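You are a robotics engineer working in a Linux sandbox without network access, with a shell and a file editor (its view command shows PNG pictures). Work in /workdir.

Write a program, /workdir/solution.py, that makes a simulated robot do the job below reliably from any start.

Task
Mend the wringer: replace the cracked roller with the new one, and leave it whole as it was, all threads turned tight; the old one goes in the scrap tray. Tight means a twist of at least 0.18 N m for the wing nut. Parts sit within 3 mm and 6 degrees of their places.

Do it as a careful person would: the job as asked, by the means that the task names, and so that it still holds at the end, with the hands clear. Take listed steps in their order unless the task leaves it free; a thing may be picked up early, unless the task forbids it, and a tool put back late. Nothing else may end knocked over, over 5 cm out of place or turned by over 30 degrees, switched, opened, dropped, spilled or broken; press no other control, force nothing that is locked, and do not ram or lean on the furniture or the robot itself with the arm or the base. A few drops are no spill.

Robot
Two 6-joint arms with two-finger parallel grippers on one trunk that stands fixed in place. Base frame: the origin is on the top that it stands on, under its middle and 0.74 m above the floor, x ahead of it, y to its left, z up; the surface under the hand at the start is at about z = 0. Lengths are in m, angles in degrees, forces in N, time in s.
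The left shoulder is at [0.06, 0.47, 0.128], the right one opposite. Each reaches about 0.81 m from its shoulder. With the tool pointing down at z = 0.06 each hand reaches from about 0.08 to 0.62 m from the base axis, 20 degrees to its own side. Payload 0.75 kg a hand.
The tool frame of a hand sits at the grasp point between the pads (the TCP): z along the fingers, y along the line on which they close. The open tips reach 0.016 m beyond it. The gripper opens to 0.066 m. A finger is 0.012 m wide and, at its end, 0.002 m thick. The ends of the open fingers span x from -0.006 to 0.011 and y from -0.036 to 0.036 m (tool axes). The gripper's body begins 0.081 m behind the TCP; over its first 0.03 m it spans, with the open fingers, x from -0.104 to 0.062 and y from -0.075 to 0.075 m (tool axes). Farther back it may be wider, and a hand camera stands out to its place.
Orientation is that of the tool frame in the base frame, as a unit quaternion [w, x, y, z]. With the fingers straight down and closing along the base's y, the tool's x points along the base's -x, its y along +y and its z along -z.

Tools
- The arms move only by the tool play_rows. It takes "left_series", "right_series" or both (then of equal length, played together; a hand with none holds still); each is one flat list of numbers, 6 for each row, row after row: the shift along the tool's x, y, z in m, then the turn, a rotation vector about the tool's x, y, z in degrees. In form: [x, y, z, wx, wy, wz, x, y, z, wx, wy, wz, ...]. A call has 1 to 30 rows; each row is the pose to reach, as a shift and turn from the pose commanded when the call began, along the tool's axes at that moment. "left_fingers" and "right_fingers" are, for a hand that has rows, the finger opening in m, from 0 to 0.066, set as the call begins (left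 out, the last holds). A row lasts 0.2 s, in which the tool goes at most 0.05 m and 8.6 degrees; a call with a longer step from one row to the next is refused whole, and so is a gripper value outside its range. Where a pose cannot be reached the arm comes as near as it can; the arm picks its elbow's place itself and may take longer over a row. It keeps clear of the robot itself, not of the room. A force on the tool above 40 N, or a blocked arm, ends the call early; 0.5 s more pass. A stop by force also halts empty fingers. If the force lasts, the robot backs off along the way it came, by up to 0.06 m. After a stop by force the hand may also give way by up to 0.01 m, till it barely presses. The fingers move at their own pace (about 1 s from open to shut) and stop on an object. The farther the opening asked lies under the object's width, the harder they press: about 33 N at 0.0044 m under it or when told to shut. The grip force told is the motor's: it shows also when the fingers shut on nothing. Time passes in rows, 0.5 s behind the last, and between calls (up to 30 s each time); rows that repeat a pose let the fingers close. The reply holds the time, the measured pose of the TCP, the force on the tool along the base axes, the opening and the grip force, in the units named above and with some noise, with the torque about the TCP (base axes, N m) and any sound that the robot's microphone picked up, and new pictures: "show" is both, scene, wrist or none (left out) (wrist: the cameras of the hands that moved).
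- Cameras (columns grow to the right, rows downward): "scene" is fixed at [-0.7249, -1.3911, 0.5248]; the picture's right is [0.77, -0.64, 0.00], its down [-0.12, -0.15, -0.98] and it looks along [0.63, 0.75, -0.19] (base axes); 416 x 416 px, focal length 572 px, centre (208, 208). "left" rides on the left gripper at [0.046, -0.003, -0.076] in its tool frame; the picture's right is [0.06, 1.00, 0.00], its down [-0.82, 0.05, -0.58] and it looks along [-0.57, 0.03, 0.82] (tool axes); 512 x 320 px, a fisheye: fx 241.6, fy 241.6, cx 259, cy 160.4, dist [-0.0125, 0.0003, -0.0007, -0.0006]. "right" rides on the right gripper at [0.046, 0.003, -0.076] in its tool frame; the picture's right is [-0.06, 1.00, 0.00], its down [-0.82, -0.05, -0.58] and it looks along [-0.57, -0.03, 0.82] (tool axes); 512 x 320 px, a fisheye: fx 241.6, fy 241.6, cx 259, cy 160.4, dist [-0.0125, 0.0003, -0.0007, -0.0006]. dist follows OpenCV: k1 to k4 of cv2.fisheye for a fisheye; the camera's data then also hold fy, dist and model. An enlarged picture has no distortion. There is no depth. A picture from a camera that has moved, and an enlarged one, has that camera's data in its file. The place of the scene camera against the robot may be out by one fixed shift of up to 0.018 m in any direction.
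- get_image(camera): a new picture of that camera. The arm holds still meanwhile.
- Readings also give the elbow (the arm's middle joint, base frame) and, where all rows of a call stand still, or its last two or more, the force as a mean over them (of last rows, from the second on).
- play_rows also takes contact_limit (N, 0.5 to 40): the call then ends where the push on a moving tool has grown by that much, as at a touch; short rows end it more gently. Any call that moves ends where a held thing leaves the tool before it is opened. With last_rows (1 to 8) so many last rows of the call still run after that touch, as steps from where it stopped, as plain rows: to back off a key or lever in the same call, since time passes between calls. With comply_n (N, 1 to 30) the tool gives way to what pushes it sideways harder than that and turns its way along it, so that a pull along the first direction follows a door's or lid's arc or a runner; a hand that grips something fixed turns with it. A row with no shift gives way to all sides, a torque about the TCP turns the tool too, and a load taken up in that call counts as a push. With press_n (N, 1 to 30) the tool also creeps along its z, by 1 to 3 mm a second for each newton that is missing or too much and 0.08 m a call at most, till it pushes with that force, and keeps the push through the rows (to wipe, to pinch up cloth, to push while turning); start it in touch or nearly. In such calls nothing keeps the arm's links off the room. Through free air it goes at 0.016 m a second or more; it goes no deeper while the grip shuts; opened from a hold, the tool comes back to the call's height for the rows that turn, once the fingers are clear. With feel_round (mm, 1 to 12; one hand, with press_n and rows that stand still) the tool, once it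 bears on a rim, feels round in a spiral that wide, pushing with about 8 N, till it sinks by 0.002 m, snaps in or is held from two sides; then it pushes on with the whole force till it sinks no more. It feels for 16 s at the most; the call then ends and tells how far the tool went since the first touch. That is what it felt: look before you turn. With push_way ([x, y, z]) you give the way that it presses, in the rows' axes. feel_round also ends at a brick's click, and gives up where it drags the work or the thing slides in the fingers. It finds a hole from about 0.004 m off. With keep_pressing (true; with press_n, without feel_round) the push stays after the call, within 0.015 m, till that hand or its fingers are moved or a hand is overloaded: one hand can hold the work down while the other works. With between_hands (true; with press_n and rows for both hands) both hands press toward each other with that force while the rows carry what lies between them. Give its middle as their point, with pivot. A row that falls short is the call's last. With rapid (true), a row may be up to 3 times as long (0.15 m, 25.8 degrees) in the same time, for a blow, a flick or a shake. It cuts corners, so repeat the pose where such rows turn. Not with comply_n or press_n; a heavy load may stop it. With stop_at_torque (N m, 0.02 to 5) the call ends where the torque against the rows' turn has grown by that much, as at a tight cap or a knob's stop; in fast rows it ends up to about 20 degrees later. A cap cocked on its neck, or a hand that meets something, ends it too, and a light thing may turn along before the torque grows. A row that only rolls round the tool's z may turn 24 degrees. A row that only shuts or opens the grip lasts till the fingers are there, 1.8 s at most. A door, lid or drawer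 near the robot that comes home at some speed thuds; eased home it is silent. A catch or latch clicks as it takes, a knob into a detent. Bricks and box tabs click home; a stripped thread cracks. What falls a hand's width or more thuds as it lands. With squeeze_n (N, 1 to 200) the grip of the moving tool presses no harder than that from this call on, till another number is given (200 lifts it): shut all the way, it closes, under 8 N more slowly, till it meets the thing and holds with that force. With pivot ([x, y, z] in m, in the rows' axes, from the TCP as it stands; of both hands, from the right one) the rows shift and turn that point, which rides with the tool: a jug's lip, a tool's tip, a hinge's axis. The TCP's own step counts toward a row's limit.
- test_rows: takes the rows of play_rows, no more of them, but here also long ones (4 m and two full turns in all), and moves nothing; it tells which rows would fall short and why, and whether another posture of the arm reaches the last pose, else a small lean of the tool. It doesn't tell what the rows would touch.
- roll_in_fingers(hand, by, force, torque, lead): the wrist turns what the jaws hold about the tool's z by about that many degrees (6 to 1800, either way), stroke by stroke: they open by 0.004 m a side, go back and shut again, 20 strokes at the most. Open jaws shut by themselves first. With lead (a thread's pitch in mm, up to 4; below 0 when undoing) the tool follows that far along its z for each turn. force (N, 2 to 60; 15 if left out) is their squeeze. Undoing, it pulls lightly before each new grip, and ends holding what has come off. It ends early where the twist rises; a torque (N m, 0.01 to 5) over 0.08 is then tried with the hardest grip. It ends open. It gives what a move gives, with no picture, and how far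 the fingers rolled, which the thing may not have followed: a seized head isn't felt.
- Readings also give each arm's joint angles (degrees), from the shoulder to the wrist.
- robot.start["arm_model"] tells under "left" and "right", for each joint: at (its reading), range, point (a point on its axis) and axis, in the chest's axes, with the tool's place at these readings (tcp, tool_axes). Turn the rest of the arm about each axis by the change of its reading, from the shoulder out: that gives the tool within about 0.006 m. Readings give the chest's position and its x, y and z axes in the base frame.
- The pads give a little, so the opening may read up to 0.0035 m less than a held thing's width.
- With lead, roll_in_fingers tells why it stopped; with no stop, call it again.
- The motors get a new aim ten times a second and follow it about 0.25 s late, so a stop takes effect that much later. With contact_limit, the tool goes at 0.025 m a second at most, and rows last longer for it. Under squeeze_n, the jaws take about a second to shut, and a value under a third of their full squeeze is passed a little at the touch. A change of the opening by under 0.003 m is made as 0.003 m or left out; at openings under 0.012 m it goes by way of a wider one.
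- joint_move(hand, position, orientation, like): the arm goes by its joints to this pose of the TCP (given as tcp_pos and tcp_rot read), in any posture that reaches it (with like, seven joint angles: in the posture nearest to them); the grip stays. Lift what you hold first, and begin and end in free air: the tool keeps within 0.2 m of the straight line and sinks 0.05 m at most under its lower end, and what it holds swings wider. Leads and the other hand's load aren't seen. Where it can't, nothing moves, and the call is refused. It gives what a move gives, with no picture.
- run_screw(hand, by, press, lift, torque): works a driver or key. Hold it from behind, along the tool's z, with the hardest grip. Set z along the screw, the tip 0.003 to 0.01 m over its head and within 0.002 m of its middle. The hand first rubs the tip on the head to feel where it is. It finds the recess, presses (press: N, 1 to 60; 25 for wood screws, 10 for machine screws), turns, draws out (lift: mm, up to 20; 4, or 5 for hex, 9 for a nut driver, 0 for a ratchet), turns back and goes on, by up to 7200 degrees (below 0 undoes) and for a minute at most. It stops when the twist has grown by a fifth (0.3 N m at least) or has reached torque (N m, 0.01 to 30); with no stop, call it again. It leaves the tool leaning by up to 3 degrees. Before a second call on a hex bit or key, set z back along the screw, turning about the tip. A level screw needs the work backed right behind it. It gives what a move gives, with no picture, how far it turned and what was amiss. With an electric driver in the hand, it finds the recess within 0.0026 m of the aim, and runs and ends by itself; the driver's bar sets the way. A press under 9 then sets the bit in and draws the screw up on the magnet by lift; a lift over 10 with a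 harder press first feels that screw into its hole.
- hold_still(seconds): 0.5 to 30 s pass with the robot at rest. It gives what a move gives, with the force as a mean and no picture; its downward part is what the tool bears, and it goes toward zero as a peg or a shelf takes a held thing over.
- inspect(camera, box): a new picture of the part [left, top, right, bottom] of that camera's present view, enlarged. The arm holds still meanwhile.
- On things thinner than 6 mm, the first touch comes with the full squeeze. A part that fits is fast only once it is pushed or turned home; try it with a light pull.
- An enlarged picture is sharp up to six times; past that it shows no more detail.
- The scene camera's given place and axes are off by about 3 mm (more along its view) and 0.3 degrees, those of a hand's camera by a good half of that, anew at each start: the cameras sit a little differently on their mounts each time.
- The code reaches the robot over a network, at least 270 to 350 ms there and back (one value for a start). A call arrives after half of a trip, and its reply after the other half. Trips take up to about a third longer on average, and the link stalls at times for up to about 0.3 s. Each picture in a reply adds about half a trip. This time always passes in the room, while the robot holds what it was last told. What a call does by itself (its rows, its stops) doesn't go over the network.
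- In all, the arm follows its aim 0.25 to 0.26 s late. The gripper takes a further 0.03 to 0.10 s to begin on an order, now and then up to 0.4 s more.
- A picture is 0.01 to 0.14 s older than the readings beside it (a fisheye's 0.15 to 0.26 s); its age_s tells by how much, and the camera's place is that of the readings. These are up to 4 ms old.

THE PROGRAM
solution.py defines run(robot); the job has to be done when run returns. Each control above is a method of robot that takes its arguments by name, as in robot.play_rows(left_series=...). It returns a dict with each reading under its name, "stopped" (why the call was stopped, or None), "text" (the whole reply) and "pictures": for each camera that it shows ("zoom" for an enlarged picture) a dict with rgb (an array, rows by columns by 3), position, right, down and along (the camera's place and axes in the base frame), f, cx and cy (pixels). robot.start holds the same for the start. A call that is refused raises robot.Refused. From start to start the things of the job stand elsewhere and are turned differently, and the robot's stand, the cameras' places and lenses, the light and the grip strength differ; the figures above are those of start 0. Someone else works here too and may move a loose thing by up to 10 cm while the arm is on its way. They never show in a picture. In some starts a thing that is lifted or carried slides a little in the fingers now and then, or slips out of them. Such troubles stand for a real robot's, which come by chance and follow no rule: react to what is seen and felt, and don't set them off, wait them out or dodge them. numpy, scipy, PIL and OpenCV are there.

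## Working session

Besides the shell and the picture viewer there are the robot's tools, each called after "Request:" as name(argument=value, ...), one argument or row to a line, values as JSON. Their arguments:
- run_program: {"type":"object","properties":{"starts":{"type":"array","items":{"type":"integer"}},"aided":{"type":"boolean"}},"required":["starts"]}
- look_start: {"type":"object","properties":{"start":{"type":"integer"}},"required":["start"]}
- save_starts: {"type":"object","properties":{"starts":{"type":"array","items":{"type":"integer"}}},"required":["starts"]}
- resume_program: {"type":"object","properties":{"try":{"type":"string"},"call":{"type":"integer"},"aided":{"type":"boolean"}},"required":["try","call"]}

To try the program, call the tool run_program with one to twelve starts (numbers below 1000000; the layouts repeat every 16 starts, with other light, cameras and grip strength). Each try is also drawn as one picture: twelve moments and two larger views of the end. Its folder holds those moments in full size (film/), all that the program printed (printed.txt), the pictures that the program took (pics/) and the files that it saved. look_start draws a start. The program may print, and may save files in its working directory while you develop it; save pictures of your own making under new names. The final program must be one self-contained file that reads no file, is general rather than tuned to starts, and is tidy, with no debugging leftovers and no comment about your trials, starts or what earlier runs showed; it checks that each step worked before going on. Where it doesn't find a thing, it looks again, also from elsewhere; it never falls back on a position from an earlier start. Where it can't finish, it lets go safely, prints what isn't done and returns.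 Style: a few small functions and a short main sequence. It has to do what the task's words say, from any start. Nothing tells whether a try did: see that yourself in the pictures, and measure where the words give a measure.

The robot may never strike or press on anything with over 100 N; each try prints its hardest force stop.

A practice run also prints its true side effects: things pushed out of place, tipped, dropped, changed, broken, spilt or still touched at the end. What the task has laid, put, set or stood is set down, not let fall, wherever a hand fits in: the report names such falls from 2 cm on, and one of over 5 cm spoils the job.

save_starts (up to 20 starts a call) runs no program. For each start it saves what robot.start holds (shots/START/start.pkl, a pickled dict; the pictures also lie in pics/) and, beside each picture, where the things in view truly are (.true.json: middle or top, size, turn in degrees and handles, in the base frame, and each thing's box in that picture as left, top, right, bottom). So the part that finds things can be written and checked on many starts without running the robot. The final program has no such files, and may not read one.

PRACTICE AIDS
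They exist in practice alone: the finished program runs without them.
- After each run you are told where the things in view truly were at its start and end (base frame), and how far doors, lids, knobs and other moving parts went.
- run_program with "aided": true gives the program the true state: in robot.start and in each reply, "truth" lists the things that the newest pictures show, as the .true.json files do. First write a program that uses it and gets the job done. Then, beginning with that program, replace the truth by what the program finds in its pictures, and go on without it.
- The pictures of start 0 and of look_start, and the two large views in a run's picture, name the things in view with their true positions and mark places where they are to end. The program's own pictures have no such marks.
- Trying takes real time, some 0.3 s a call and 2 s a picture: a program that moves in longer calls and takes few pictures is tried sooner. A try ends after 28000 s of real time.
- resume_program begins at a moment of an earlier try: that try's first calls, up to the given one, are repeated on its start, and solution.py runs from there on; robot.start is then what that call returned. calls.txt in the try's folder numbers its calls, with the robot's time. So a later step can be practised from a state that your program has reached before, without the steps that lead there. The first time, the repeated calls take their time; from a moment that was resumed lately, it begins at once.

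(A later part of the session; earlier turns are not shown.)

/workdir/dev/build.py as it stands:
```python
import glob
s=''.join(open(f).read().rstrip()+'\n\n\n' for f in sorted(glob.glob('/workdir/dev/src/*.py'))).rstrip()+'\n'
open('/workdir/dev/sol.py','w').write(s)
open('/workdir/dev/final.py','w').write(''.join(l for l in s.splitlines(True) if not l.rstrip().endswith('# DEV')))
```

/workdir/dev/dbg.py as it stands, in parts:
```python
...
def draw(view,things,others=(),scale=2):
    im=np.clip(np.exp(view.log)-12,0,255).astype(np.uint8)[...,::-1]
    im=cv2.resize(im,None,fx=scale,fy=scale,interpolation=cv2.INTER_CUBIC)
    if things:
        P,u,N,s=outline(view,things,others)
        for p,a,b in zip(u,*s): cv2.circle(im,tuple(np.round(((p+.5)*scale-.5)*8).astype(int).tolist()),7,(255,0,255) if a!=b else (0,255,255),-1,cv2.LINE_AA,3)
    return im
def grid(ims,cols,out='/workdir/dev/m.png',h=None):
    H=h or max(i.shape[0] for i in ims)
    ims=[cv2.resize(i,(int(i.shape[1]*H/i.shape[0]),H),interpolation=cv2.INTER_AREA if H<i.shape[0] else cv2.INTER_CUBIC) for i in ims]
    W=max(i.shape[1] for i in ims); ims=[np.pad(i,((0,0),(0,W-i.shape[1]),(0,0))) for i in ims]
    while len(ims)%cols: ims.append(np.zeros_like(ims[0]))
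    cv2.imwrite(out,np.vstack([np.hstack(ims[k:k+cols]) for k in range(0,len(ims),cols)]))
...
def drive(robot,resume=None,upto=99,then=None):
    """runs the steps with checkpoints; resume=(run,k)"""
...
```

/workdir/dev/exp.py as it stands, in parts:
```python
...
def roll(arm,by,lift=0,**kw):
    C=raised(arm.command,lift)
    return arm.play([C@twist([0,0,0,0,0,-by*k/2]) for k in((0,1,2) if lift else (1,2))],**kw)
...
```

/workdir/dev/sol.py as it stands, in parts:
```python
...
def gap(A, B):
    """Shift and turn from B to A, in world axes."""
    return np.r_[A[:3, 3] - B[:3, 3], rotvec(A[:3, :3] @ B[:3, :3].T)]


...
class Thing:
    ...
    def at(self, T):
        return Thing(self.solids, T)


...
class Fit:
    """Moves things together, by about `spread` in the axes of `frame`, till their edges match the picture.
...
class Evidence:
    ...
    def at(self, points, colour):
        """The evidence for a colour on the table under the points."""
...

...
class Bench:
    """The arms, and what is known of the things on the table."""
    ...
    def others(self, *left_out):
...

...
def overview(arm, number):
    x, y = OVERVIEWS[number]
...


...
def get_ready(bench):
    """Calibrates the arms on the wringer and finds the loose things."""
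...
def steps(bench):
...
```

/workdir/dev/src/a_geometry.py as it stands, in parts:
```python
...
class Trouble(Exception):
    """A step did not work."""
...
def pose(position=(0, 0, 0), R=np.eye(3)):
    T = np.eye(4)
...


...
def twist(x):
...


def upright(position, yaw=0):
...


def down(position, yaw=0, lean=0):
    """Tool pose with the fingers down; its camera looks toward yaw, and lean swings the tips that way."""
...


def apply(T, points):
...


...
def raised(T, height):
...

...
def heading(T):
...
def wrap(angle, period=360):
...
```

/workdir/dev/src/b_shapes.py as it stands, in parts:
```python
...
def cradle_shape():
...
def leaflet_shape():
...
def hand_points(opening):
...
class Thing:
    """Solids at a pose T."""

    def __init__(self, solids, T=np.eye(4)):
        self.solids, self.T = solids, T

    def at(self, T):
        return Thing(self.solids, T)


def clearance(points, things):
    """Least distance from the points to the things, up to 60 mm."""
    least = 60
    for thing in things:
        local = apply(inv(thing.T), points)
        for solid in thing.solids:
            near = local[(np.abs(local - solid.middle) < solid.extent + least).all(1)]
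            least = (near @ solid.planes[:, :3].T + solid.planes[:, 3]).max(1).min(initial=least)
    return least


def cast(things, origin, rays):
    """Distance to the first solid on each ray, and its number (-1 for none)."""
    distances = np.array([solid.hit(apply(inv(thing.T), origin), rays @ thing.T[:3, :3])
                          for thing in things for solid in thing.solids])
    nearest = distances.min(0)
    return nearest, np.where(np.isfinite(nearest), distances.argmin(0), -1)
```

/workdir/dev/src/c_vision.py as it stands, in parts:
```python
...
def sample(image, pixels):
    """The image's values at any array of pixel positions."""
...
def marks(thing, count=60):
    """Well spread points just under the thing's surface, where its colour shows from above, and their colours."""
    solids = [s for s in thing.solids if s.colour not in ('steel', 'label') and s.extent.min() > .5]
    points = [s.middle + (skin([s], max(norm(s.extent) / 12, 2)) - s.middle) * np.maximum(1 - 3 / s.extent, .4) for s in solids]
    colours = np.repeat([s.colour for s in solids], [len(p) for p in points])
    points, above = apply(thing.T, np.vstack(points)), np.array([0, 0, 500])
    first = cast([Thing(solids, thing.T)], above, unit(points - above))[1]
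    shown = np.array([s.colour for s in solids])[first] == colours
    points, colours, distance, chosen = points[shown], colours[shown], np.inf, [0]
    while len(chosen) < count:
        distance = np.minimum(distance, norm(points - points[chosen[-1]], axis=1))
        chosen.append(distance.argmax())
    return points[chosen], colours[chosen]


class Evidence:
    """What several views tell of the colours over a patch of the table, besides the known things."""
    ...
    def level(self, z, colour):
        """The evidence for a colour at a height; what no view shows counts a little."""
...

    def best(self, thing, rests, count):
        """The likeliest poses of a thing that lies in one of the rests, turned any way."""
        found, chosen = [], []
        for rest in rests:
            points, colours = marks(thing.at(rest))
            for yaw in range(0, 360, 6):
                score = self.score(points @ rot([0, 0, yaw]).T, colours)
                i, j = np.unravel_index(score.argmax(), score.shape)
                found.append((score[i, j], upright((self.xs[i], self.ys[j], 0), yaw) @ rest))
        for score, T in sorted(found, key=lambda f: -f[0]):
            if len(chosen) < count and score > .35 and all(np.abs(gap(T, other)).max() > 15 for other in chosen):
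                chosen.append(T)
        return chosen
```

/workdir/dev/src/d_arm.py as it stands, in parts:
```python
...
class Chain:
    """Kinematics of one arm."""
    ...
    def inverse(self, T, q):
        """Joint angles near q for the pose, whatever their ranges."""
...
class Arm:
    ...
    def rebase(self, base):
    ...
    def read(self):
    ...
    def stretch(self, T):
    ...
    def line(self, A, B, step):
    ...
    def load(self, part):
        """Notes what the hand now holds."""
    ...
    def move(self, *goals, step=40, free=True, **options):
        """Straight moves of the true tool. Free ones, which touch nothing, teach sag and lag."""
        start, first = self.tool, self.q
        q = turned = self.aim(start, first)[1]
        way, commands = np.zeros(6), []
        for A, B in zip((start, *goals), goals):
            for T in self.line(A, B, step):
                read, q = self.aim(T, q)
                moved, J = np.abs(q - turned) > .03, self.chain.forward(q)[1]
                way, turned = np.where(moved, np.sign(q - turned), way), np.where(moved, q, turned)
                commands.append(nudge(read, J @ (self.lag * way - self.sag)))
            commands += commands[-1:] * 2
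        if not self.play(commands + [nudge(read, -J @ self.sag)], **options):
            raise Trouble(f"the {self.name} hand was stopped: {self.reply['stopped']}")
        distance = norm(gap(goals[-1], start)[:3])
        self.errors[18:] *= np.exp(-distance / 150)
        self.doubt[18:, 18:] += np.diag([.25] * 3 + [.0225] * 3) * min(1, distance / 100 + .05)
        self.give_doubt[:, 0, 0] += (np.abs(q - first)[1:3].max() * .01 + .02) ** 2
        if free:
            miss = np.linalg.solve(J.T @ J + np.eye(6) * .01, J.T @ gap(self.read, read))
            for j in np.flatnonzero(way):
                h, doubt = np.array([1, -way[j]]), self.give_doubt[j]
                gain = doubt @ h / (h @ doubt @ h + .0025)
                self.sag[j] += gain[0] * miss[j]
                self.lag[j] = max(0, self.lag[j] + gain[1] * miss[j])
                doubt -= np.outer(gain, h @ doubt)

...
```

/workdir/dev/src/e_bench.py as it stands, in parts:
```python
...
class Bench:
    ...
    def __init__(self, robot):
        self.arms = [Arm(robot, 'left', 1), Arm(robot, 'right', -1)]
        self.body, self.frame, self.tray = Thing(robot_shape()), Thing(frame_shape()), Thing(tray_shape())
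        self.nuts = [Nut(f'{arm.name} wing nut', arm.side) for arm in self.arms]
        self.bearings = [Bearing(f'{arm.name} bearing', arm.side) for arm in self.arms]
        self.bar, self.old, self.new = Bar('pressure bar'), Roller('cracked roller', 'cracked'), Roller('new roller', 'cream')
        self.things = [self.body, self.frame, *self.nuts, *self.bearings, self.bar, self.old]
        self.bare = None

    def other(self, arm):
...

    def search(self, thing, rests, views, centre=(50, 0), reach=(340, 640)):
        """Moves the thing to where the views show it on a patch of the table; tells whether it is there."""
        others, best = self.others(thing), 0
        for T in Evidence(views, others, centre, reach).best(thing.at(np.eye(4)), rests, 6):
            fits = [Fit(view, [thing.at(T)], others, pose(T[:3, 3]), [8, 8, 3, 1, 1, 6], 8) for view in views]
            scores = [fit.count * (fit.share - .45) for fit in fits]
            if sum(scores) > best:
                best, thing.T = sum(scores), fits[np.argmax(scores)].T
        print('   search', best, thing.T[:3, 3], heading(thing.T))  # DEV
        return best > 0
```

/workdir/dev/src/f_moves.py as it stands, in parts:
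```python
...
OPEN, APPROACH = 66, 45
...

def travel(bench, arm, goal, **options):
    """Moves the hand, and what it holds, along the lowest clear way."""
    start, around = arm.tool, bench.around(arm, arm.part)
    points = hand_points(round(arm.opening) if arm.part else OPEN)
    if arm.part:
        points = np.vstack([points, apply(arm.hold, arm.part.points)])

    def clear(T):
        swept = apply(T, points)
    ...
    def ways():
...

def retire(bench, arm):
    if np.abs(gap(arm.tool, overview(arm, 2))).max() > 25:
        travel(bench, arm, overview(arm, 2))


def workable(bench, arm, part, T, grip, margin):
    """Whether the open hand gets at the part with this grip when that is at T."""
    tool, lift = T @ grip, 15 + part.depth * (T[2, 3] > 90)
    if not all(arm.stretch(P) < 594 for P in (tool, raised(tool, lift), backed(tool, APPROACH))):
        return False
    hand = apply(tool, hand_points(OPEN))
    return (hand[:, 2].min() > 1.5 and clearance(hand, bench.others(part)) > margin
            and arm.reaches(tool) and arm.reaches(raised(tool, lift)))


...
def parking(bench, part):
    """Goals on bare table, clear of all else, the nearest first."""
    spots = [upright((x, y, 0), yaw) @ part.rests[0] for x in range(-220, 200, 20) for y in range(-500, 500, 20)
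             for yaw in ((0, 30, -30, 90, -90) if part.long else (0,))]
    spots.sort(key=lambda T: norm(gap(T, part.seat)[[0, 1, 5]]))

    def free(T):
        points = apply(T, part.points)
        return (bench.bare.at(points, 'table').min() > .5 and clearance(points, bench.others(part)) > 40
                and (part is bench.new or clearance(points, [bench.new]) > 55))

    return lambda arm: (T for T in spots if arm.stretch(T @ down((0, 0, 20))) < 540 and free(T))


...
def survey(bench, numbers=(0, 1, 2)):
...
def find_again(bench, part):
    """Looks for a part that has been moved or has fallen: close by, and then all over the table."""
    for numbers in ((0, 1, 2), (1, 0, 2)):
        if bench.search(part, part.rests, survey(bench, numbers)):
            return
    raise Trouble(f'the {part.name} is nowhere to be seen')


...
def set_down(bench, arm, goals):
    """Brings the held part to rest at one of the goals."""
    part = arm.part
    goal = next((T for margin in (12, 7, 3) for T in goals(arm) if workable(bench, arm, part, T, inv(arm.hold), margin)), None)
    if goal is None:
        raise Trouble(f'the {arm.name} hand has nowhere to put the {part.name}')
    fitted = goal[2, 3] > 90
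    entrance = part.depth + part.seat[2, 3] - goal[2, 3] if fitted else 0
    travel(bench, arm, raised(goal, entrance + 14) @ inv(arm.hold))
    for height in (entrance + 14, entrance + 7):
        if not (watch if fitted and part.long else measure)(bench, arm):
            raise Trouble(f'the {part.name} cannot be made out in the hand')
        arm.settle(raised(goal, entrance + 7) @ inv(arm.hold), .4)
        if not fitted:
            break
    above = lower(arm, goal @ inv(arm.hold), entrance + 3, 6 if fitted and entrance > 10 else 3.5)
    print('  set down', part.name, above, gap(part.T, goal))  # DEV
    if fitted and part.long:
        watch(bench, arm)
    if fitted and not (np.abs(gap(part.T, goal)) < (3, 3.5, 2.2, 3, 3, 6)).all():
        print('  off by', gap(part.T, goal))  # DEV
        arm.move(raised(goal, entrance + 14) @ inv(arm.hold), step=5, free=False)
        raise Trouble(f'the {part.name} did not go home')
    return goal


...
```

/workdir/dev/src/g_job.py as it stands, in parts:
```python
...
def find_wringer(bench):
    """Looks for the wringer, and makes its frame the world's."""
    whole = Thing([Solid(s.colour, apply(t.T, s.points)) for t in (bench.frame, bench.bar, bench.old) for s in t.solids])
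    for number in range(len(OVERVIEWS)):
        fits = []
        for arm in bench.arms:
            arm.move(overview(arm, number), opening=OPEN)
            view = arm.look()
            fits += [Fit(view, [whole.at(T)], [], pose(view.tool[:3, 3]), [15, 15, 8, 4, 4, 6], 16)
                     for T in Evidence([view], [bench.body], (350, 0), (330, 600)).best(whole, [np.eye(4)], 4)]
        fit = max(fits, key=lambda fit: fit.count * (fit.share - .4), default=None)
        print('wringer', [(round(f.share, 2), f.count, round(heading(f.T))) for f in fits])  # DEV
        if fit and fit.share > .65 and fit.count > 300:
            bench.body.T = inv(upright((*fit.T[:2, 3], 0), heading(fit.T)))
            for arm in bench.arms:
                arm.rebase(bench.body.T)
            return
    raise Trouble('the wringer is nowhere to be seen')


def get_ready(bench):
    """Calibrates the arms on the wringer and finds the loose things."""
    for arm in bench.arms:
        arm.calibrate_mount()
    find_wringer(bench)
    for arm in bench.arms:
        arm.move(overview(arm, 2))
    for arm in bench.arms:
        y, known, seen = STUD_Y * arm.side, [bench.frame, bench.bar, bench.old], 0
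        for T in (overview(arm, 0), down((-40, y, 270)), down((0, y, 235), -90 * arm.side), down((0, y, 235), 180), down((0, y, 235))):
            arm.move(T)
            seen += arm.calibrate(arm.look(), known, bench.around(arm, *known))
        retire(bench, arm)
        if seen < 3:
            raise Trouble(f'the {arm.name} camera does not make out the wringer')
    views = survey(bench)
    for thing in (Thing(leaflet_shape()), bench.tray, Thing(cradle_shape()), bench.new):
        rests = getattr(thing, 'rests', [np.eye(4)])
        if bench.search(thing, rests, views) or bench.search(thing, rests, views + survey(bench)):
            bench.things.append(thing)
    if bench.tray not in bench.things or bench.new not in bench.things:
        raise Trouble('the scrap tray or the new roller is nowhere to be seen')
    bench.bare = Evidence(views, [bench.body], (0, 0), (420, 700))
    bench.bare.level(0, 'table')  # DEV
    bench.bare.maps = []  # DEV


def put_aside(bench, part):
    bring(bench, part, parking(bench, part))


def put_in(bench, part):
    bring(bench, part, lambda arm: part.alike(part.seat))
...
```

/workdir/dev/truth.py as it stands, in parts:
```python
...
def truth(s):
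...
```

```bash
cd /workdir; cat runs/018*/detail.txt | cut -c1-200
```

```text
## 0 finding the things
wringer [(np.float64(0.82), np.int64(491), -1), (np.float64(0.54), np.int64(541), -1), (np.float64(0.72), np.int64(447), 179), (np.float64(0.66), np.int64(429), 179), (np.float64(0.79), np.int64(624),
   cal left [-14.69   3.22  -1.27   0.24  -1.49   4.97] 0.82 498
   cal left [-0.37 -0.09  0.43  0.22 -0.1  -0.06] 0.81 627
   cal left [ 0.46  0.08 -1.67 -0.04  0.03  0.13] 0.83 624
   cal left [ 0.16 -0.14  1.15  0.23  0.16 -0.04] 0.85 525
   cal left [-0.16 -0.03  0.82  0.02 -0.08 -0.03] 0.83 525
   travel left [[1.0, 159.0, 235.0], [-22.0, 435.0, 300.0]]
   cal right [ 6.3   4.44  1.31 -0.83  1.21 -0.03] 0.79 594
   cal right [ 1.76 -0.49  1.16  0.41  0.03 -0.24] 0.84 649
   cal right [ 0.61 -0.08 -1.09 -0.21  0.16 -0.03] 0.84 574
   cal right [ 0.93  0.06  0.7   0.06  0.02 -0.05] 0.78 559
   cal right [-0.22  0.44  0.28 -0.03 -0.   -0.02] 0.84 571
   travel right [[1.0, -158.0, 235.0], [-70.0, -323.0, 300.0]]
   travel left [[-20.0, 434.0, 301.0], [4.0, 223.0, 300.0]]
   cal left [-0.3  -0.23 -0.23  0.06 -0.12 -0.09] 0.85 286
   travel left [[2.0, 226.0, 300.0], [-89.0, 169.0, 300.0]]
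   cal left [ 0.25 -0.6  -0.25  0.09 -0.15 -0.03] 0.79 322
   travel left [[-89.0, 165.0, 301.0], [-22.0, 435.0, 300.0]]
   cal left [-1.    0.08  0.79 -0.08  0.09  0.18] 0.89 178
   travel right [[-71.0, -323.0, 302.0], [-17.0, -116.0, 300.0]]
   cal right [-0.38 -0.29 -0.12  0.01 -0.18 -0.  ] 0.86 316
   travel right [[-17.0, -117.0, 299.0], [-103.0, -50.0, 300.0]]
   cal right [ 0.07 -0.7  -0.81 -0.04  0.08 -0.07] 0.81 329
   travel right [[-104.0, -51.0, 297.0], [-70.0, -323.0, 300.0]]
   cal right [ 0.89 -0.3  -0.15 -0.08 -0.15 -0.02] 0.85 268
   search 0 [0. 0. 0.] -0.0
   travel left [[-24.0, 438.0, 301.0], [4.0, 223.0, 300.0]]
   cal left [ 0.2  -0.27 -0.39  0.01 -0.2  -0.12] 0.82 282
   travel left [[2.0, 221.0, 294.0], [-89.0, 169.0, 300.0]]
   cal left [ 0.29 -0.64  0.28  0.01  0.01  0.07] 0.80 313
   travel left [[-90.0, 167.0, 301.0], [-22.0, 435.0, 300.0]]
   cal left [-0.1  -0.07  0.56  0.04  0.03  0.1 ] 0.87 186
   travel right [[-71.0, -322.0, 303.0], [-17.0, -116.0, 300.0]]
   cal right [-0.27 -0.21 -0.27 -0.05 -0.08  0.02] 0.85 308
   travel right [[-15.0, -117.0, 296.0], [-103.0, -50.0, 300.0]]
   cal right [ 0.54 -0.13 -0.73 -0.11  0.01 -0.11] 0.80 322
   travel right [[-105.0, -48.0, 297.0], [-70.0, -323.0, 300.0]]
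   cal right [ 0.02  0.02 -0.61 -0.08 -0.11 -0.04] 0.86 268
   search 0 [0. 0. 0.] -0.0
   search 143.65 [  51.55 -331.72   -2.46] 89.80013588735109
   search 212.35 [ 41.33 299.57  -0.97] 89.79302839162911
   search 84.89999999999999 [ 87.39 211.49  24.01] -177.26242616070692
== checkpoint 1 at call 54
```

```bash
cd /workdir/dev; cat >> dbg.py <<'E'
class Replay:
    """fake robot: gives the logged replies in order"""
    class Refused(Exception): pass
    def __init__(s,run): s.L=load(run); s.start=s.L[0]['r']; s.k=0; s.n=s.L[0]['n']
    def __getattr__(s,name):
        def call(**kw):
            s.k+=1; e=s.L[s.k]; s.n=e['n']; assert e['name']==name,(e['n'],e['name'],name); return e['r']
        return call
E
cat > t13.py <<'E'
from dbg import *
import sys,io,contextlib,pickle
class Stop(Exception): pass
def ready(run):
    b=Bench(Replay(run)); got=[]
    def s(thing,rests,views,*a): got.append(views); raise Stop
    b.search=s
    with contextlib.redirect_stdout(io.StringIO()):
        try: get_ready(b)
        except Stop: pass
    del b.search; return b,got[0]
if __name__=='__main__':
    b,V=ready('018'); t=Thing(leaflet_shape()); T0=upright((220,-28,0),5)
    ev=Evidence(V,b.things,(50,0),(340,640))
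    for T in [T0]+ev.best(t,[np.eye(4)],6):
        fits=[Fit(v,[t.at(T)],b.things,pose(T[:3,3]),[8,8,3,1,1,6],8) for v in V]
        P,C=marks(t.at(T)); sc=np.mean([sample(ev.level(p[2]//8*8+4,'paper'),(p[None,1::-1]-(ev.ys[0],ev.xs[0]))/4) for p in P])
        print(T[:2,3],round(heading(T)),round(sc,2),[(round(float(f.share),2),int(f.count)) for f in fits])
    grid([draw(v,[t.at(T0)],b.things,1) for v in V],3)
E
rm -f m.png; python3 t13.py
```

```text
[220. -28.] 5 0.67 [(0.79, 115), (0.83, 70), (0.35, 23), (0.9, 82), (0.86, 29), (0.93, 92)]
[166. -32.] -174 0.83 [(0.18, 188), (0.63, 183), (0.17, 41), (0.06, 197), (0.04, 56), (0.33, 164)]
[202. -28.] 168 0.8 [(0.36, 141), (0.16, 82), (0.14, 29), (0.06, 193), (0.06, 83), (0.11, 152)]
[182. -20.] 174 0.8 [(0.08, 233), (0.43, 97), (0.6, 30), (0.09, 167), (0.03, 79), (0.1, 154)]
[190.  -8.] -150 0.78 [(0.03, 80), (0.05, 193), (0.0, 4), (0.09, 152), (0.09, 81), (0.05, 92)]
[190. -36.] -156 0.78 [(0.16, 76), (0.09, 176), (0.1, 4), (0.08, 167), (0.12, 69), (0.43, 95)]
[198. -12.] 156 0.76 [(0.44, 131), (0.03, 114), (0.04, 47), (0.14, 158), (0.09, 100), (0.13, 97)]
```

View /workdir/dev/m.png

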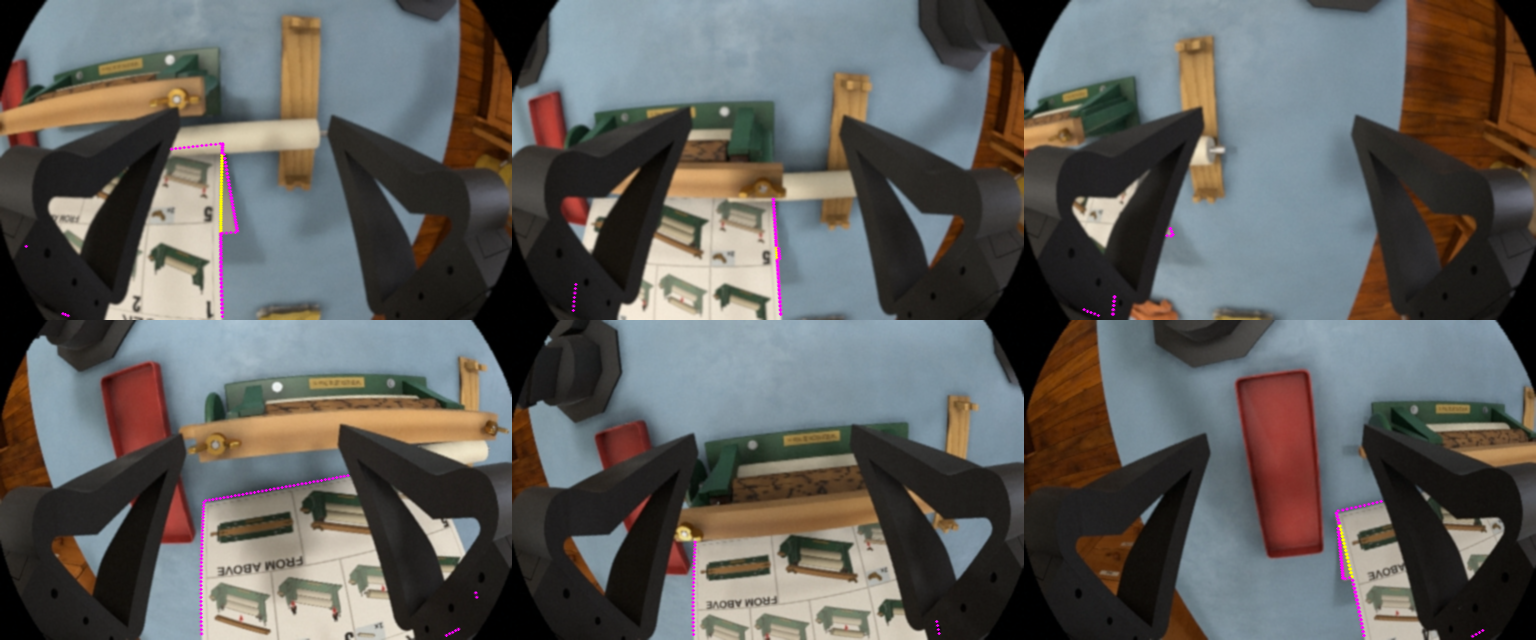

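```bash
cd /workdir/dev; python3 - <<'E'
p='src/c_vision.py'; s=open(p).read()
s=s.replace('''    """Well spread points just under the thing's surface, where its colour shows from above, and their colours."""''',
'''    """Well spread points just under the thing's surface and on the table round it, and their colours."""''')
s=s.replace('''    return points[chosen], colours[chosen]
''','''    low, high = points.min(0) - 14, points.max(0) + 14
    ring = [(low + (high - low) * (i / 4, j / 4, 0)) * (1, 1, 0) for i, j in product(range(5), repeat=2) if {i, j} & {0, 4}]
    return np.vstack([points[chosen], ring]), [*colours[chosen], *['table'] * len(ring)]
''')
s=s.replace('''    def best(self, thing, rests, count):
        """The likeliest poses of a thing that lies in one of the rests, turned any way."""
        found, chosen = [], []
        for rest in rests:
            points, colours = marks(thing.at(rest))
            for yaw in range(0, 360, 6):''','''    def best(self, thing, count):
        """The likeliest poses of a thing that lies in one of its rests, turned by one of its yaws."""
        found, chosen = [], []
        for rest in thing.rests:
            points, colours = marks(thing.at(rest))
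            for yaw in thing.yaws:''')
open(p,'w').write(s)
p='src/b_shapes.py'; s=open(p).read()
s=s.replace('''    """Solids at a pose T."""

    def __init__(self, solids, T=np.eye(4)):
        self.solids, self.T = solids, T
''','''    """Solids at a pose T. On the table it lies in one of its rests, turned by about one of its yaws."""
    rests = [np.eye(4)]

    def __init__(self, solids, T=np.eye(4), yaws=range(-90, 90, 5)):
        self.solids, self.T, self.yaws = solids, T, yaws
''')
open(p,'w').write(s)
p='src/e_bench.py'; s=open(p).read()
s=s.replace("def search(self, thing, rests, views,","def search(self, thing, views,").replace(".best(thing.at(np.eye(4)), rests, 6)",".best(thing, 6)").replace("[8, 8, 3, 1, 1, 6], 8)","[12, 12, 3, 1, 1, 6], 12)")
open(p,'w').write(s)
p='src/f_moves.py'; s=open(p).read()
s=s.replace("bench.search(part, part.rests, survey","bench.search(part, survey")
open(p,'w').write(s)
p='src/g_job.py'; s=open(p).read()
s=s.replace("""    for thing in (Thing(leaflet_shape()), bench.tray, Thing(cradle_shape()), bench.new):
        rests = getattr(thing, 'rests', [np.eye(4)])
        if bench.search(thing, rests, views) or bench.search(thing, rests, views + survey(bench)):""",
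"""    for thing in (Thing(leaflet_shape(), yaws=range(-40, 41, 3)), bench.tray, Thing(cradle_shape()), bench.new):
        if bench.search(thing, views) or bench.search(thing, views + survey(bench)):""")
s=s.replace("for s in t.solids])","for s in t.solids],\n                  yaws=range(0, 360, 6))").replace(".best(whole, [np.eye(4)], 4)",".best(whole, 4)")
s=s.replace("[(round(f.share, 2), f.count, round(heading(f.T))) for f in fits]","[(round(float(f.share), 2), int(f.count), round(heading(f.T))) for f in fits]")
open(p,'w').write(s)
p='t13.py'; s=open(p).read()
s=s.replace("def s(thing,rests,views,*a)","def s(thing,views,*a)").replace("ev.best(t,[np.eye(4)],6)","ev.best(t,6)").replace("t=Thing(leaflet_shape());","t=Thing(leaflet_shape(),yaws=range(-40,41,3));").replace("[8,8,3,1,1,6],8","[12,12,3,1,1,6],12")
open(p,'w').write(s)
E
python3 build.py; python3 t13.py
```

```text
[220. -28.] 5 0.61 [(0.79, 115), (0.84, 69), (0.35, 23), (0.89, 83), (0.87, 30), (0.93, 92)]
[226. -28.] 5 0.64 [(0.79, 115), (0.82, 74), (0.35, 23), (0.89, 83), (0.86, 36), (0.93, 92)]
[242. -28.] -1 0.67 [(0.77, 115), (0.67, 94), (0.29, 28), (0.89, 83), (0.62, 50), (0.94, 90)]
[234. -48.] -19 0.6 [(0.24, 63), (0.26, 54), (0.05, 21), (0.09, 89), (0.17, 47), (0.07, 102)]
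[258.   4.] 26 0.62 [(0.1, 123), (0.16, 93), (0.0, 38), (0.09, 67), (0.11, 56), (0.09, 35)]
[274.  12.] 32 0.63 [(0.11, 122), (0.13, 99), (0.0, 40), (0.05, 63), (0.07, 55), (0.09, 33)]
[250. -24.] -31 0.56 [(0.03, 62), (0.05, 55), (0.06, 52), (0.07, 135), (0.04, 53), (0.13, 91)]
```

```bash
cd /workdir/dev; cat > mock.py <<'E'
from dbg import *
import pickle,sys,io,contextlib,traceback
from truth import truth
class Fake:
    class Refused(Exception): pass
    def __init__(s,st): s.start=st; s.r=dict(st); s.rows=0; s.r['stopped']=None
    def play_rows(s,**kw):
        r=dict(s.r); r['stopped']=None
        for a in s.b.arms:
            if a.name+'_series' in kw:
                q=np.array(r[a.name+'_joint angles'])[Chain.JOINTS]; s.rows+=len(kw[a.name+'_series'])//6+2.5
                for row in np.reshape(kw[a.name+'_series'],(-1,6)):
                    T=a.command@twist(row*[1e3,1e3,1e3,1,1,1]); q=a.chain.inverse(T,q)
                    if (np.abs(q-a.chain.range.mean(1))>np.ptp(a.chain.range,axis=1)/2).any(): print('RANGE',a.name,q)
                B=inv(a.base)@T; r[a.name+'_tcp_pos']=B[:3,3]/1000; r[a.name+'_tcp_rot']=np.roll(Rotation.from_matrix(B[:3,:3]).as_quat(),1); r[a.name+'_joint angles']=np.insert(q,2,0)
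                if a.name+'_fingers' in kw:
                    w=kw[a.name+'_fingers']
                    if w==0: w=min((t for t in s.b.things if isinstance(t,Part)),key=lambda t:norm(apply(t.T,(0,0,t.point[1]))-T[:3,3])).width/1000
                    r[a.name+'_grip_width']=w
        s.r=r; return r
class Bare:
    def __init__(s,base): s.B=inv(base)
    def at(s,P,c): P=apply(s.B,P); return 1.*((abs(P[:,1])<570)&(P[:,0]>60)&(P[:,0]<700))
def make(s):
    st=pickle.load(open(f'/workdir/shots/{s}/start.pkl','rb')); f=Fake(st); f.b=b=Bench(f); T={t['name']:t for t in truth(s)}
    c=np.array(T['pressure bar']['centre'])*1000; base=pose([-c[0],-c[1],0]); b.body.T=base; b.bare=Bare(base)
    for a in b.arms: a.rebase(base); a.lag*=0; a.give_doubt*=0
    def P(n,z=0,d=90): t=T[n]; return upright(apply(base,np.array(t['centre'])*1000)-(0,0,z),wrap(t['yaw']+d,180))
    b.new.T=P('new roller'); b.tray.T=P('scrap tray',15,0)
    b.things+=[b.new,b.tray,Thing(cradle_shape(),P('roller cradle',21)),Thing(leaflet_shape(),P('wringer leaflet',133))]
    class V: tool=np.eye(4)
    b.look=lambda arm:V; b.refit=lambda *a,**k:True
    for a in b.arms: a.look=lambda **k:V; a.move(overview(a,2))
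    return b
def low(arm,T,*a): arm.move(T); return 0
sol.lower=low
real=sol.stroke
def stroke(arm,nut,way):
    for a in [arm]: a.nut=nut
    if way<0 and nut.T[2,3]<173.1: return False
    real(arm,nut,way); nut.T[2,3]+=way*2; return True
sol.stroke=stroke; sol.comes_off=lambda arm: arm.nut.T[2,3]>183 or (arm.part is None and arm.nut.T[2,3]>180)
def dry(b,verbose=False):
    out=[]; f=io.StringIO()
    with contextlib.redirect_stdout(f):
        try:
            for name,action,*args in steps(b)[1:]:
                t=time.time(); print('##',name); action(b,*args); print('## at',args[0].T[:3,3].round(),round(heading(args[0].T)),'%.1fs'%(time.time()-t))
        except Exception: traceback.print_exc(file=f)
    return f.getvalue().splitlines()
if __name__=='__main__':
    for s in map(int,sys.argv[2:]):
        t=time.time(); b=make(s); L=dry(b); print('=====',s,'%.0fs'%(time.time()-t),'robot %.0f s'%(b.arms[0].robot.rows*.2))
        for l in L:
            if sys.argv[1]=='v' and (l[0]!=' ' or 'plan' in l or 'Error' in l or 'File' in l) or l[0] not in ' #' or 'File' in l: print(l[:150])
E
python3 mock.py v 5
```

```text
===== 5 12s robot 29 s
## taking off the left wing nut
the left hand has nowhere to put the left wing nut
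!! at call None
the left hand has nowhere to put the left wing nut
!! at call None
the left hand has nowhere to put the left wing nut
!! at call None
the left hand has nowhere to put the left wing nut
!! at call None
the left hand has nowhere to put the left wing nut
!! at call None
the left hand has nowhere to put the left wing nut
!! at call None
the left hand has nowhere to put the left wing nut
!! at call None
the left hand has nowhere to put the left wing nut
!! at call None
Traceback (most recent call last):
  File "/workdir/dev/mock.py", line 48, in dry
  File "/workdir/dev/sol.py", line 1156, in unscrew
  File "/workdir/dev/sol.py", line 1084, in bring
sol.Trouble: the left wing nut could not be moved
```

```bash
cd /workdir/dev; python3 - <<'E'
p='src/f_moves.py'; s=open(p).read()
s=s.replace("hand[:, 2].min() > 1.5 and","hand[:, 2].min() > min(margin, 1.5) and")
s=s.replace("goal = next((T for margin in (12, 7, 3) for T in goals(arm)","goal = next((T for margin in (12, 7, 3, -2) for T in goals(arm)")
open(p,'w').write(s)
p='mock.py'; s=open(p).read()
s=s.replace("nut.T[2,3]+=way*2; return True","return True").replace("arm.nut.T[2,3]>183 or (arm.part is None and arm.nut.T[2,3]>180)","arm.part is None and arm.nut.T[2,3]>180.5")
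open(p,'w').write(s)
E
python3 build.py; python3 mock.py v 5
```

```text
===== 5 34s robot 356 s
## taking off the left wing nut
## at [-120.  160.    0.] 0 1.4s
## taking off the right wing nut
## at [-120. -140.    0.] 0 1.4s
## taking out the pressure bar
  plan pressure bar right [ 0.   2.5 11. ] [-127.28  127.28    0.  ] [0. 0. 0.]
## at [-200.  -40.    8.] 0 6.4s
## taking out the left bearing
  plan left bearing left [ 0.  -2.5 47. ] [127.28 127.28  -0.  ] [0. 0. 0.]
## at [-120.   80.    0.] 0 1.7s
## taking out the right bearing
  plan right bearing right [ 0.   2.5 47. ] [-127.28  127.28    0.  ] [0. 0. 0.]
## at [-120.  -60.   -0.] 0 1.7s
## scrapping the cracked roller
  plan cracked roller right [0. 1. 3.] [-127.28  127.28    0.  ] [0. 0. 0.]
## at [  50. -330.   27.] -90 12.4s
## putting in the new roller
  plan new roller left [ 0. -1.  3.] [122.05 122.05 -10.68] [0. 0. 4.]
the left hand has no clear way
!! at call None
the left hand has no clear way
!! at call None
the left hand has no clear way
!! at call None
the left hand has no clear way
!! at call None
the left hand has no clear way
!! at call None
the left hand has no clear way
!! at call None
the left hand has no clear way
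!! at call None
the left hand has no clear way
!! at call None
Traceback (most recent call last):
  File "/workdir/dev/mock.py", line 48, in dry
  File "/workdir/dev/sol.py", line 1252, in put_in
  File "/workdir/dev/sol.py", line 1084, in bring
sol.Trouble: the new roller could not be moved
```

```bash
cd /workdir/dev; python3 - <<'E'
p='src/b_shapes.py'; s=open(p).read()
a=s.index('def clearance('); b=s.index('def cast(')
s=s[:a]+'''def clear_of(points, things, margin):
    """Whether all the points keep the margin from the things."""
    for thing in things:
        local = apply(inv(thing.T), points)
        low, high = local.min(0) - margin, local.max(0) + margin
        for solid in thing.solids:
            if ((low < solid.middle + solid.extent) & (solid.middle - solid.extent < high)).all():
                near = local[(np.abs(local - solid.middle) < solid.extent + margin).all(1)]
                if (near @ solid.planes[:, :3].T + solid.planes[:, 3] < margin).all(1).any():
                    return False
    return True


'''+s[b:]
open(p,'w').write(s)
p='src/f_moves.py'; s=open(p).read()
a=s.index('def travel('); b=s.index('def retire(')
s=s[:a]+'''def ways(arm, start, goal, clear):
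    """Corner poses of ways from start to goal: straight across or round by the front, low and short ones first."""
    found, heights = [], range(0, 301, 15)
    columns = [[T for T in (raised(end, max(0, z - end[2, 3])) for z in heights) if clear(T)] for end in (start, goal)]
    for z in heights if all(columns) else ():
        A, B = (min(column, key=lambda T: abs(T[2, 3] - z)) for column in columns)
        between, top = arm.line(A, B, 10), max(z, A[2, 3], B[2, 3])
        found.append((top, [A, B]))
        for turned, y in product((0, .5, 1), (0, 150, 300)):
            corner = pose((-120, y * arm.side, top), between[int(turned * (len(between) - 1))][:3, :3])
            found.append((top + 50 + (norm(gap(corner, A)[:3]) + norm(gap(corner, B)[:3])) / 20, [A, corner, B]))
    return dict(found).items()


def travel(bench, arm, goal, **options):
    """Moves the hand, and what it holds, along a clear way."""
    start, around, points = arm.tool, bench.around(arm, arm.part), hand_points(round(arm.opening) if arm.part else OPEN)
    if (np.abs(gap(goal, start))[[0, 1, 3, 4, 5]] < (8, 8, 3, 3, 5)).all():
        return arm.move(goal, step=15, **options)
    if arm.part:
        points = np.vstack([points, apply(arm.hold, arm.part.points)])

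    def clear(T):
        swept = apply(T, points)
        return 170 < arm.stretch(T) < 601 and swept[:, 2].min() > 12 and clear_of(swept, around, margin)

    for margin in (14, 8, 2):
        for _, way in sorted(ways(arm, start, goal, clear)):
            if all(clear(T) for A, B in zip(way, way[1:]) for T in arm.line(A, B, 15)):
                print('   travel', arm.name, margin, [T[:3, 3].round().tolist() for T in way])  # DEV
                stops = [B for A, B in zip([start, *way], [*way, goal]) if norm(gap(A, B)) > .01]
                return arm.move(*stops, step=20 if arm.part else 35, **options)
    raise Trouble(f'the {arm.name} hand has no clear way')


'''+s[b:]
s=s.replace("clearance(hand, bench.others(part)) > margin","clear_of(hand, bench.others(part), margin)")
s=s.replace("""clearance(points, bench.others(part)) > 40
                and (part is bench.new or clearance(points, [bench.new]) > 55))""","""clear_of(points, bench.others(part), 38)
                and (part is bench.new or clear_of(points, [bench.new], 55)))""")
s=s.replace("""    spots.sort(key=lambda T: norm(gap(T, part.seat)[[0, 1, 5]]))
""","""    spots = [T for T in spots if norm(gap(T, bench.body.T)[:2]) > 175]
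    spots.sort(key=lambda T: norm([T[0, 3] + 110, T[1, 3] - 1.7 * part.seat[1, 3], heading(T)]))
""")
open(p,'w').write(s)
E
python3 build.py; python3 mock.py v 5 2
```

```text
===== 5 18s robot 769 s
## taking off the left wing nut
## at [-160.  240.   -0.] 0 1.0s
## taking off the right wing nut
## at [-160. -220.   -0.] 0 1.0s
## taking out the pressure bar
  plan pressure bar right [ 0.   2.5 11. ] [-127.28  127.28    0.  ] [0. 0. 0.]
## at [  80. -460.    8.] 90 3.3s
## taking out the left bearing
  plan left bearing left [ 0.  -2.5 47. ] [127.28 127.28  -0.  ] [0. 0. 0.]
## at [-120.  160.    0.] 0 1.0s
## taking out the right bearing
  plan right bearing right [ 0.   2.5 47. ] [-127.28  127.28    0.  ] [0. 0. 0.]
## at [-120. -140.    0.] 0 0.9s
## scrapping the cracked roller
  plan cracked roller right [0. 1. 3.] [-127.28  127.28    0.  ] [0. 0. 0.]
## at [  50. -330.   27.] -90 3.8s
## putting in the new roller
  plan new roller left [ 0. -1.  3.] [122.05 122.05 -10.68] [0. 0. 4.]
## at [ -0.   0. 102.] 0 1.8s
## putting in the left bearing
  plan left bearing left [ 0.  -2.5 47. ] [127.28 127.28  -0.  ] [ 0. -0.  0.]
## at [ -0. 131. 104.] 0 0.7s
## putting in the right bearing
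  plan right bearing right [ 0.   2.5 47. ] [-127.28  127.28    0.  ] [ 0.  0. -0.]
## at [   0. -132.  104.] 0 0.8s
## putting in the pressure bar
  plan pressure bar right [ 0.   2.5 11. ] [-127.28  127.28    0.  ] [-0.  0. 90.]
## at [ -0.   0. 165.] 0 1.2s
## screwing on the left wing nut
  plan left wing nut left [ 0.  -1.  19.3] [127.28 127.28  -0.  ] [ 0.  0. -0.]
## at [  0. 160. 173.] -86 1.2s
## screwing on the right wing nut
  plan right wing nut right [ 0.   1.  19.3] [-127.28  127.28    0.  ] [0. 0. 0.]
## at [   0. -160.  173.] -165 1.2s
===== 2 43s robot 760 s
## taking off the left wing nut
## at [-180.  240.   -0.] 0 0.9s
## taking off the right wing nut
## at [-140. -200.    0.] 0 1.0s
## taking out the pressure bar
  plan pressure bar right [ 0.   2.5 11. ] [-127.28  127.28    0.  ] [0. 0. 0.]
## at [  60. -440.    8.] -90 23.1s
## taking out the left bearing
  plan left bearing left [ 0.  -2.5 47. ] [127.28 127.28  -0.  ] [0. 0. 0.]
## at [-200.  320.    0.] 0 1.3s
## taking out the right bearing
  plan right bearing right [ 0.   2.5 47. ] [-127.28  127.28    0.  ] [0. 0. 0.]
## at [-200. -200.   -0.] 0 0.9s
## scrapping the cracked roller
  plan cracked roller right [0. 1. 3.] [-127.28  127.28    0.  ] [0. 0. 0.]
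## at [  50. -330.   27.] -90 3.4s
## putting in the new roller
  plan new roller left [ 0. -1.  3.] [-116.4  -116.4   -20.53] [  0.   0. 135.]
## at [ -0.   0. 102.] 180 2.9s
## putting in the left bearing
  plan left bearing left [ 0.  -2.5 47. ] [127.28 127.28  -0.  ] [ 0. -0. -0.]
## at [  0. 132. 104.] 0 5.1s
## putting in the right bearing
  plan right bearing right [ 0.   2.5 47. ] [-127.28  127.28    0.  ] [-0. -0.  0.]
## at [   0. -132.  104.] 0 0.8s
## putting in the pressure bar
  plan pressure bar right [ 0.   2.5 11. ] [-127.28  127.28    0.  ] [ -0.  -0. -90.]
## at [  0.  -0. 165.] 0 1.1s
## screwing on the left wing nut
  plan left wing nut left [ 0.  -1.  19.3] [127.28 127.28  -0.  ] [ 0. -0.  0.]
## at [  0. 160. 173.] -89 1.2s
## screwing on the right wing nut
  plan right wing nut right [ 0.   1.  19.3] [-127.28  127.28    0.  ] [-0. -0.  0.]
## at [   0. -160.  173.] -171 1.2s
```

```bash
cd /workdir/dev; python3 - <<'E'
p='src/f_moves.py'; s=open(p).read()
a=s.index('def ways('); b=s.index('def travel(')
s=s[:a]+'''def ways(arm, start, goal, clear):
    """Corner poses of ways from start to goal: straight across or round by the front, low and short ones first."""
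    found, heights = [], range(0, 301, 15)
    columns = [[T for T in (raised(end, max(0, z - end[2, 3])) for z in heights) if clear(T)] for end in (start, goal)]
    for z in sorted({T[2, 3] for column in columns for T in column}) if all(columns) else ():
        A, B = (min(column, key=lambda T: abs(T[2, 3] - z)) for column in columns)
        between, top = arm.line(A, B, 10), max(A[2, 3], B[2, 3])
        found.append((A[2, 3] + B[2, 3], [A, B]))
        for turned, y in product((.5, 0, 1), (0, 150, 300)):
            corner = pose((-120, y * arm.side, top), between[int(turned * (len(between) - 1))][:3, :3])
            found.append((2 * top + 100 + (norm(gap(corner, A)[:3]) + norm(gap(corner, B)[:3])) / 10, [A, corner, B]))
    return [way for _, way in sorted(found, key=lambda f: f[0])]


'''+s[b:]
s=s.replace("for _, way in sorted(ways(arm, start, goal, clear)):","for way in ways(arm, start, goal, clear):")
s=s.replace("""                and (part is bench.new or clear_of(points, [bench.new], 55)))""","""                and clear_of(points, [thing for owner, thing in bench.reserved.items() if owner is not part], 50))""")
s=s.replace("""    return lambda arm: (T for T in spots if arm.stretch(T @ down((0, 0, 20))) < 540 and free(T))""",
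"""    return lambda arm: (T for T in spots if 240 < arm.stretch(T @ down((0, 0, 20))) < 540 and free(T))""")
open(p,'w').write(s)
p='src/e_bench.py'; s=open(p).read()
s=s.replace("        self.bare = None\n","        self.bare, self.reserved = None, {self.new: self.new}\n")
open(p,'w').write(s)
p='src/g_job.py'; s=open(p).read()
s=s.replace("""    bench.bare.maps = []  # DEV
""","""    bench.bare.maps = []  # DEV
    reserve(bench)


def reserve(bench):
    arm = min(bench.arms, key=lambda arm: arm.stretch(down((0, 0, 0))))
    bench.reserved[bench.bar] = bench.bar.at(next(parking(bench, bench.bar)(arm), bench.bar.T))
""")
open(p,'w').write(s)
p='src/d_arm.py'; s=open(p).read()
s=s.replace("""                gain = doubt @ h / (h @ doubt @ h + .0025)
""","""                doubt[0, 0] += max(0, miss[j] ** 2 - 1)
                gain = doubt @ h / (h @ doubt @ h + .0025)
""")
open(p,'w').write(s)
p='mock.py'; s=open(p).read()
s=s.replace("    return b\ndef low","    reserve(b); return b\ndef low").replace("a.lag*=0; a.give_doubt*=0","a.lag*=0")
open(p,'w').write(s)
E
python3 build.py; python3 mock.py v 0 | grep -v '^##  *[a-z]*ing' | cut -c1-110; (python3 mock.py q 1 2 3 4 6 7 8 > /tmp/m1.txt &) ; python3 mock.py q 9 10 11 12 13 14 15 > /tmp/m2.txt; sleep 20; cat /tmp/m1.txt /tmp/m2.txt | uniq
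```

```text
===== 0 18s robot 728 s
## at [-140.  280.    0.] 0 1.0s
## at [ -20. -460.    0.] 0 1.0s
  plan pressure bar right [ 0.   2.5 11. ] [-127.28  127.28    0.  ] [0. 0. 0.]
## at [-180.  -60.    8.] 0 1.8s
  plan left bearing left [ 0.  -2.5 47. ] [127.28 127.28  -0.  ] [0. 0. 0.]
## at [-180.  200.    0.] 0 0.9s
  plan right bearing right [ 0.   2.5 47. ] [-127.28  127.28    0.  ] [0. 0. 0.]
## at [ 120. -220.    0.] 0 1.0s
  plan cracked roller right [0. 1. 3.] [-127.28  127.28    0.  ] [0. 0. 0.]
## at [  50. -330.   27.] -90 3.9s
  plan new roller left [ 0. -1.  3.] [-116.4  -116.4   -20.53] [ 10.9   -5.68 124.62]
## at [  0.   0. 102.] -180 1.0s
  plan left bearing left [ 0.  -2.5 47. ] [127.28 127.28  -0.  ] [ 0. -0. -0.]
## at [ -0. 132. 104.] 0 1.1s
  plan right bearing right [ 0.   2.5 47. ] [-127.28  127.28    0.  ] [-0. -0.  0.]
## at [  -0. -131.  104.] 0 1.0s
  plan pressure bar right [ 0.   2.5 11. ] [-127.28  127.28    0.  ] [-0. -0. -0.]
## at [ -0.   0. 165.] 0 1.4s
  plan left wing nut left [ 0.  -1.  19.3] [127.28 127.28  -0.  ] [-0.  0.  0.]
## at [  0. 160. 173.] -86 1.4s
  plan right wing nut right [ 0.   1.  19.3] [-127.28  127.28    0.  ] [ 0. -0.  0.]
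## at [   0. -160.  173.] -165 1.8s
===== 9 18s robot 734 s
===== 10 17s robot 719 s
===== 11 39s robot 729 s
===== 12 20s robot 720 s
===== 13 19s robot 732 s
===== 14 24s robot 734 s
===== 15 30s robot 735 s
```

```bash
cd /workdir/dev; cat /tmp/m1.txt | uniq; pgrep -af mock.py; cat ../solution.py; ls ../runs | tail -3
```

```text
===== 1 19s robot 730 s
===== 2 55s robot 734 s
===== 3 54s robot 740 s
===== 4 20s robot 734 s
===== 6 18s robot 728 s
===== 7 26s robot 732 s
===== 8 23s robot 742 s
import sys; sys.path.insert(0,'/workdir/dev')
from dbg import *
def run(robot):
    drive(robot,upto=1)
017_start5
017_start7
018_start5
```

```bash
cd /workdir
cat > solution.py <<'E'
import sys; sys.path.insert(0,'/workdir/dev')
from dbg import *
def run(robot):
    drive(robot)
E
```

```text
(no output)
```

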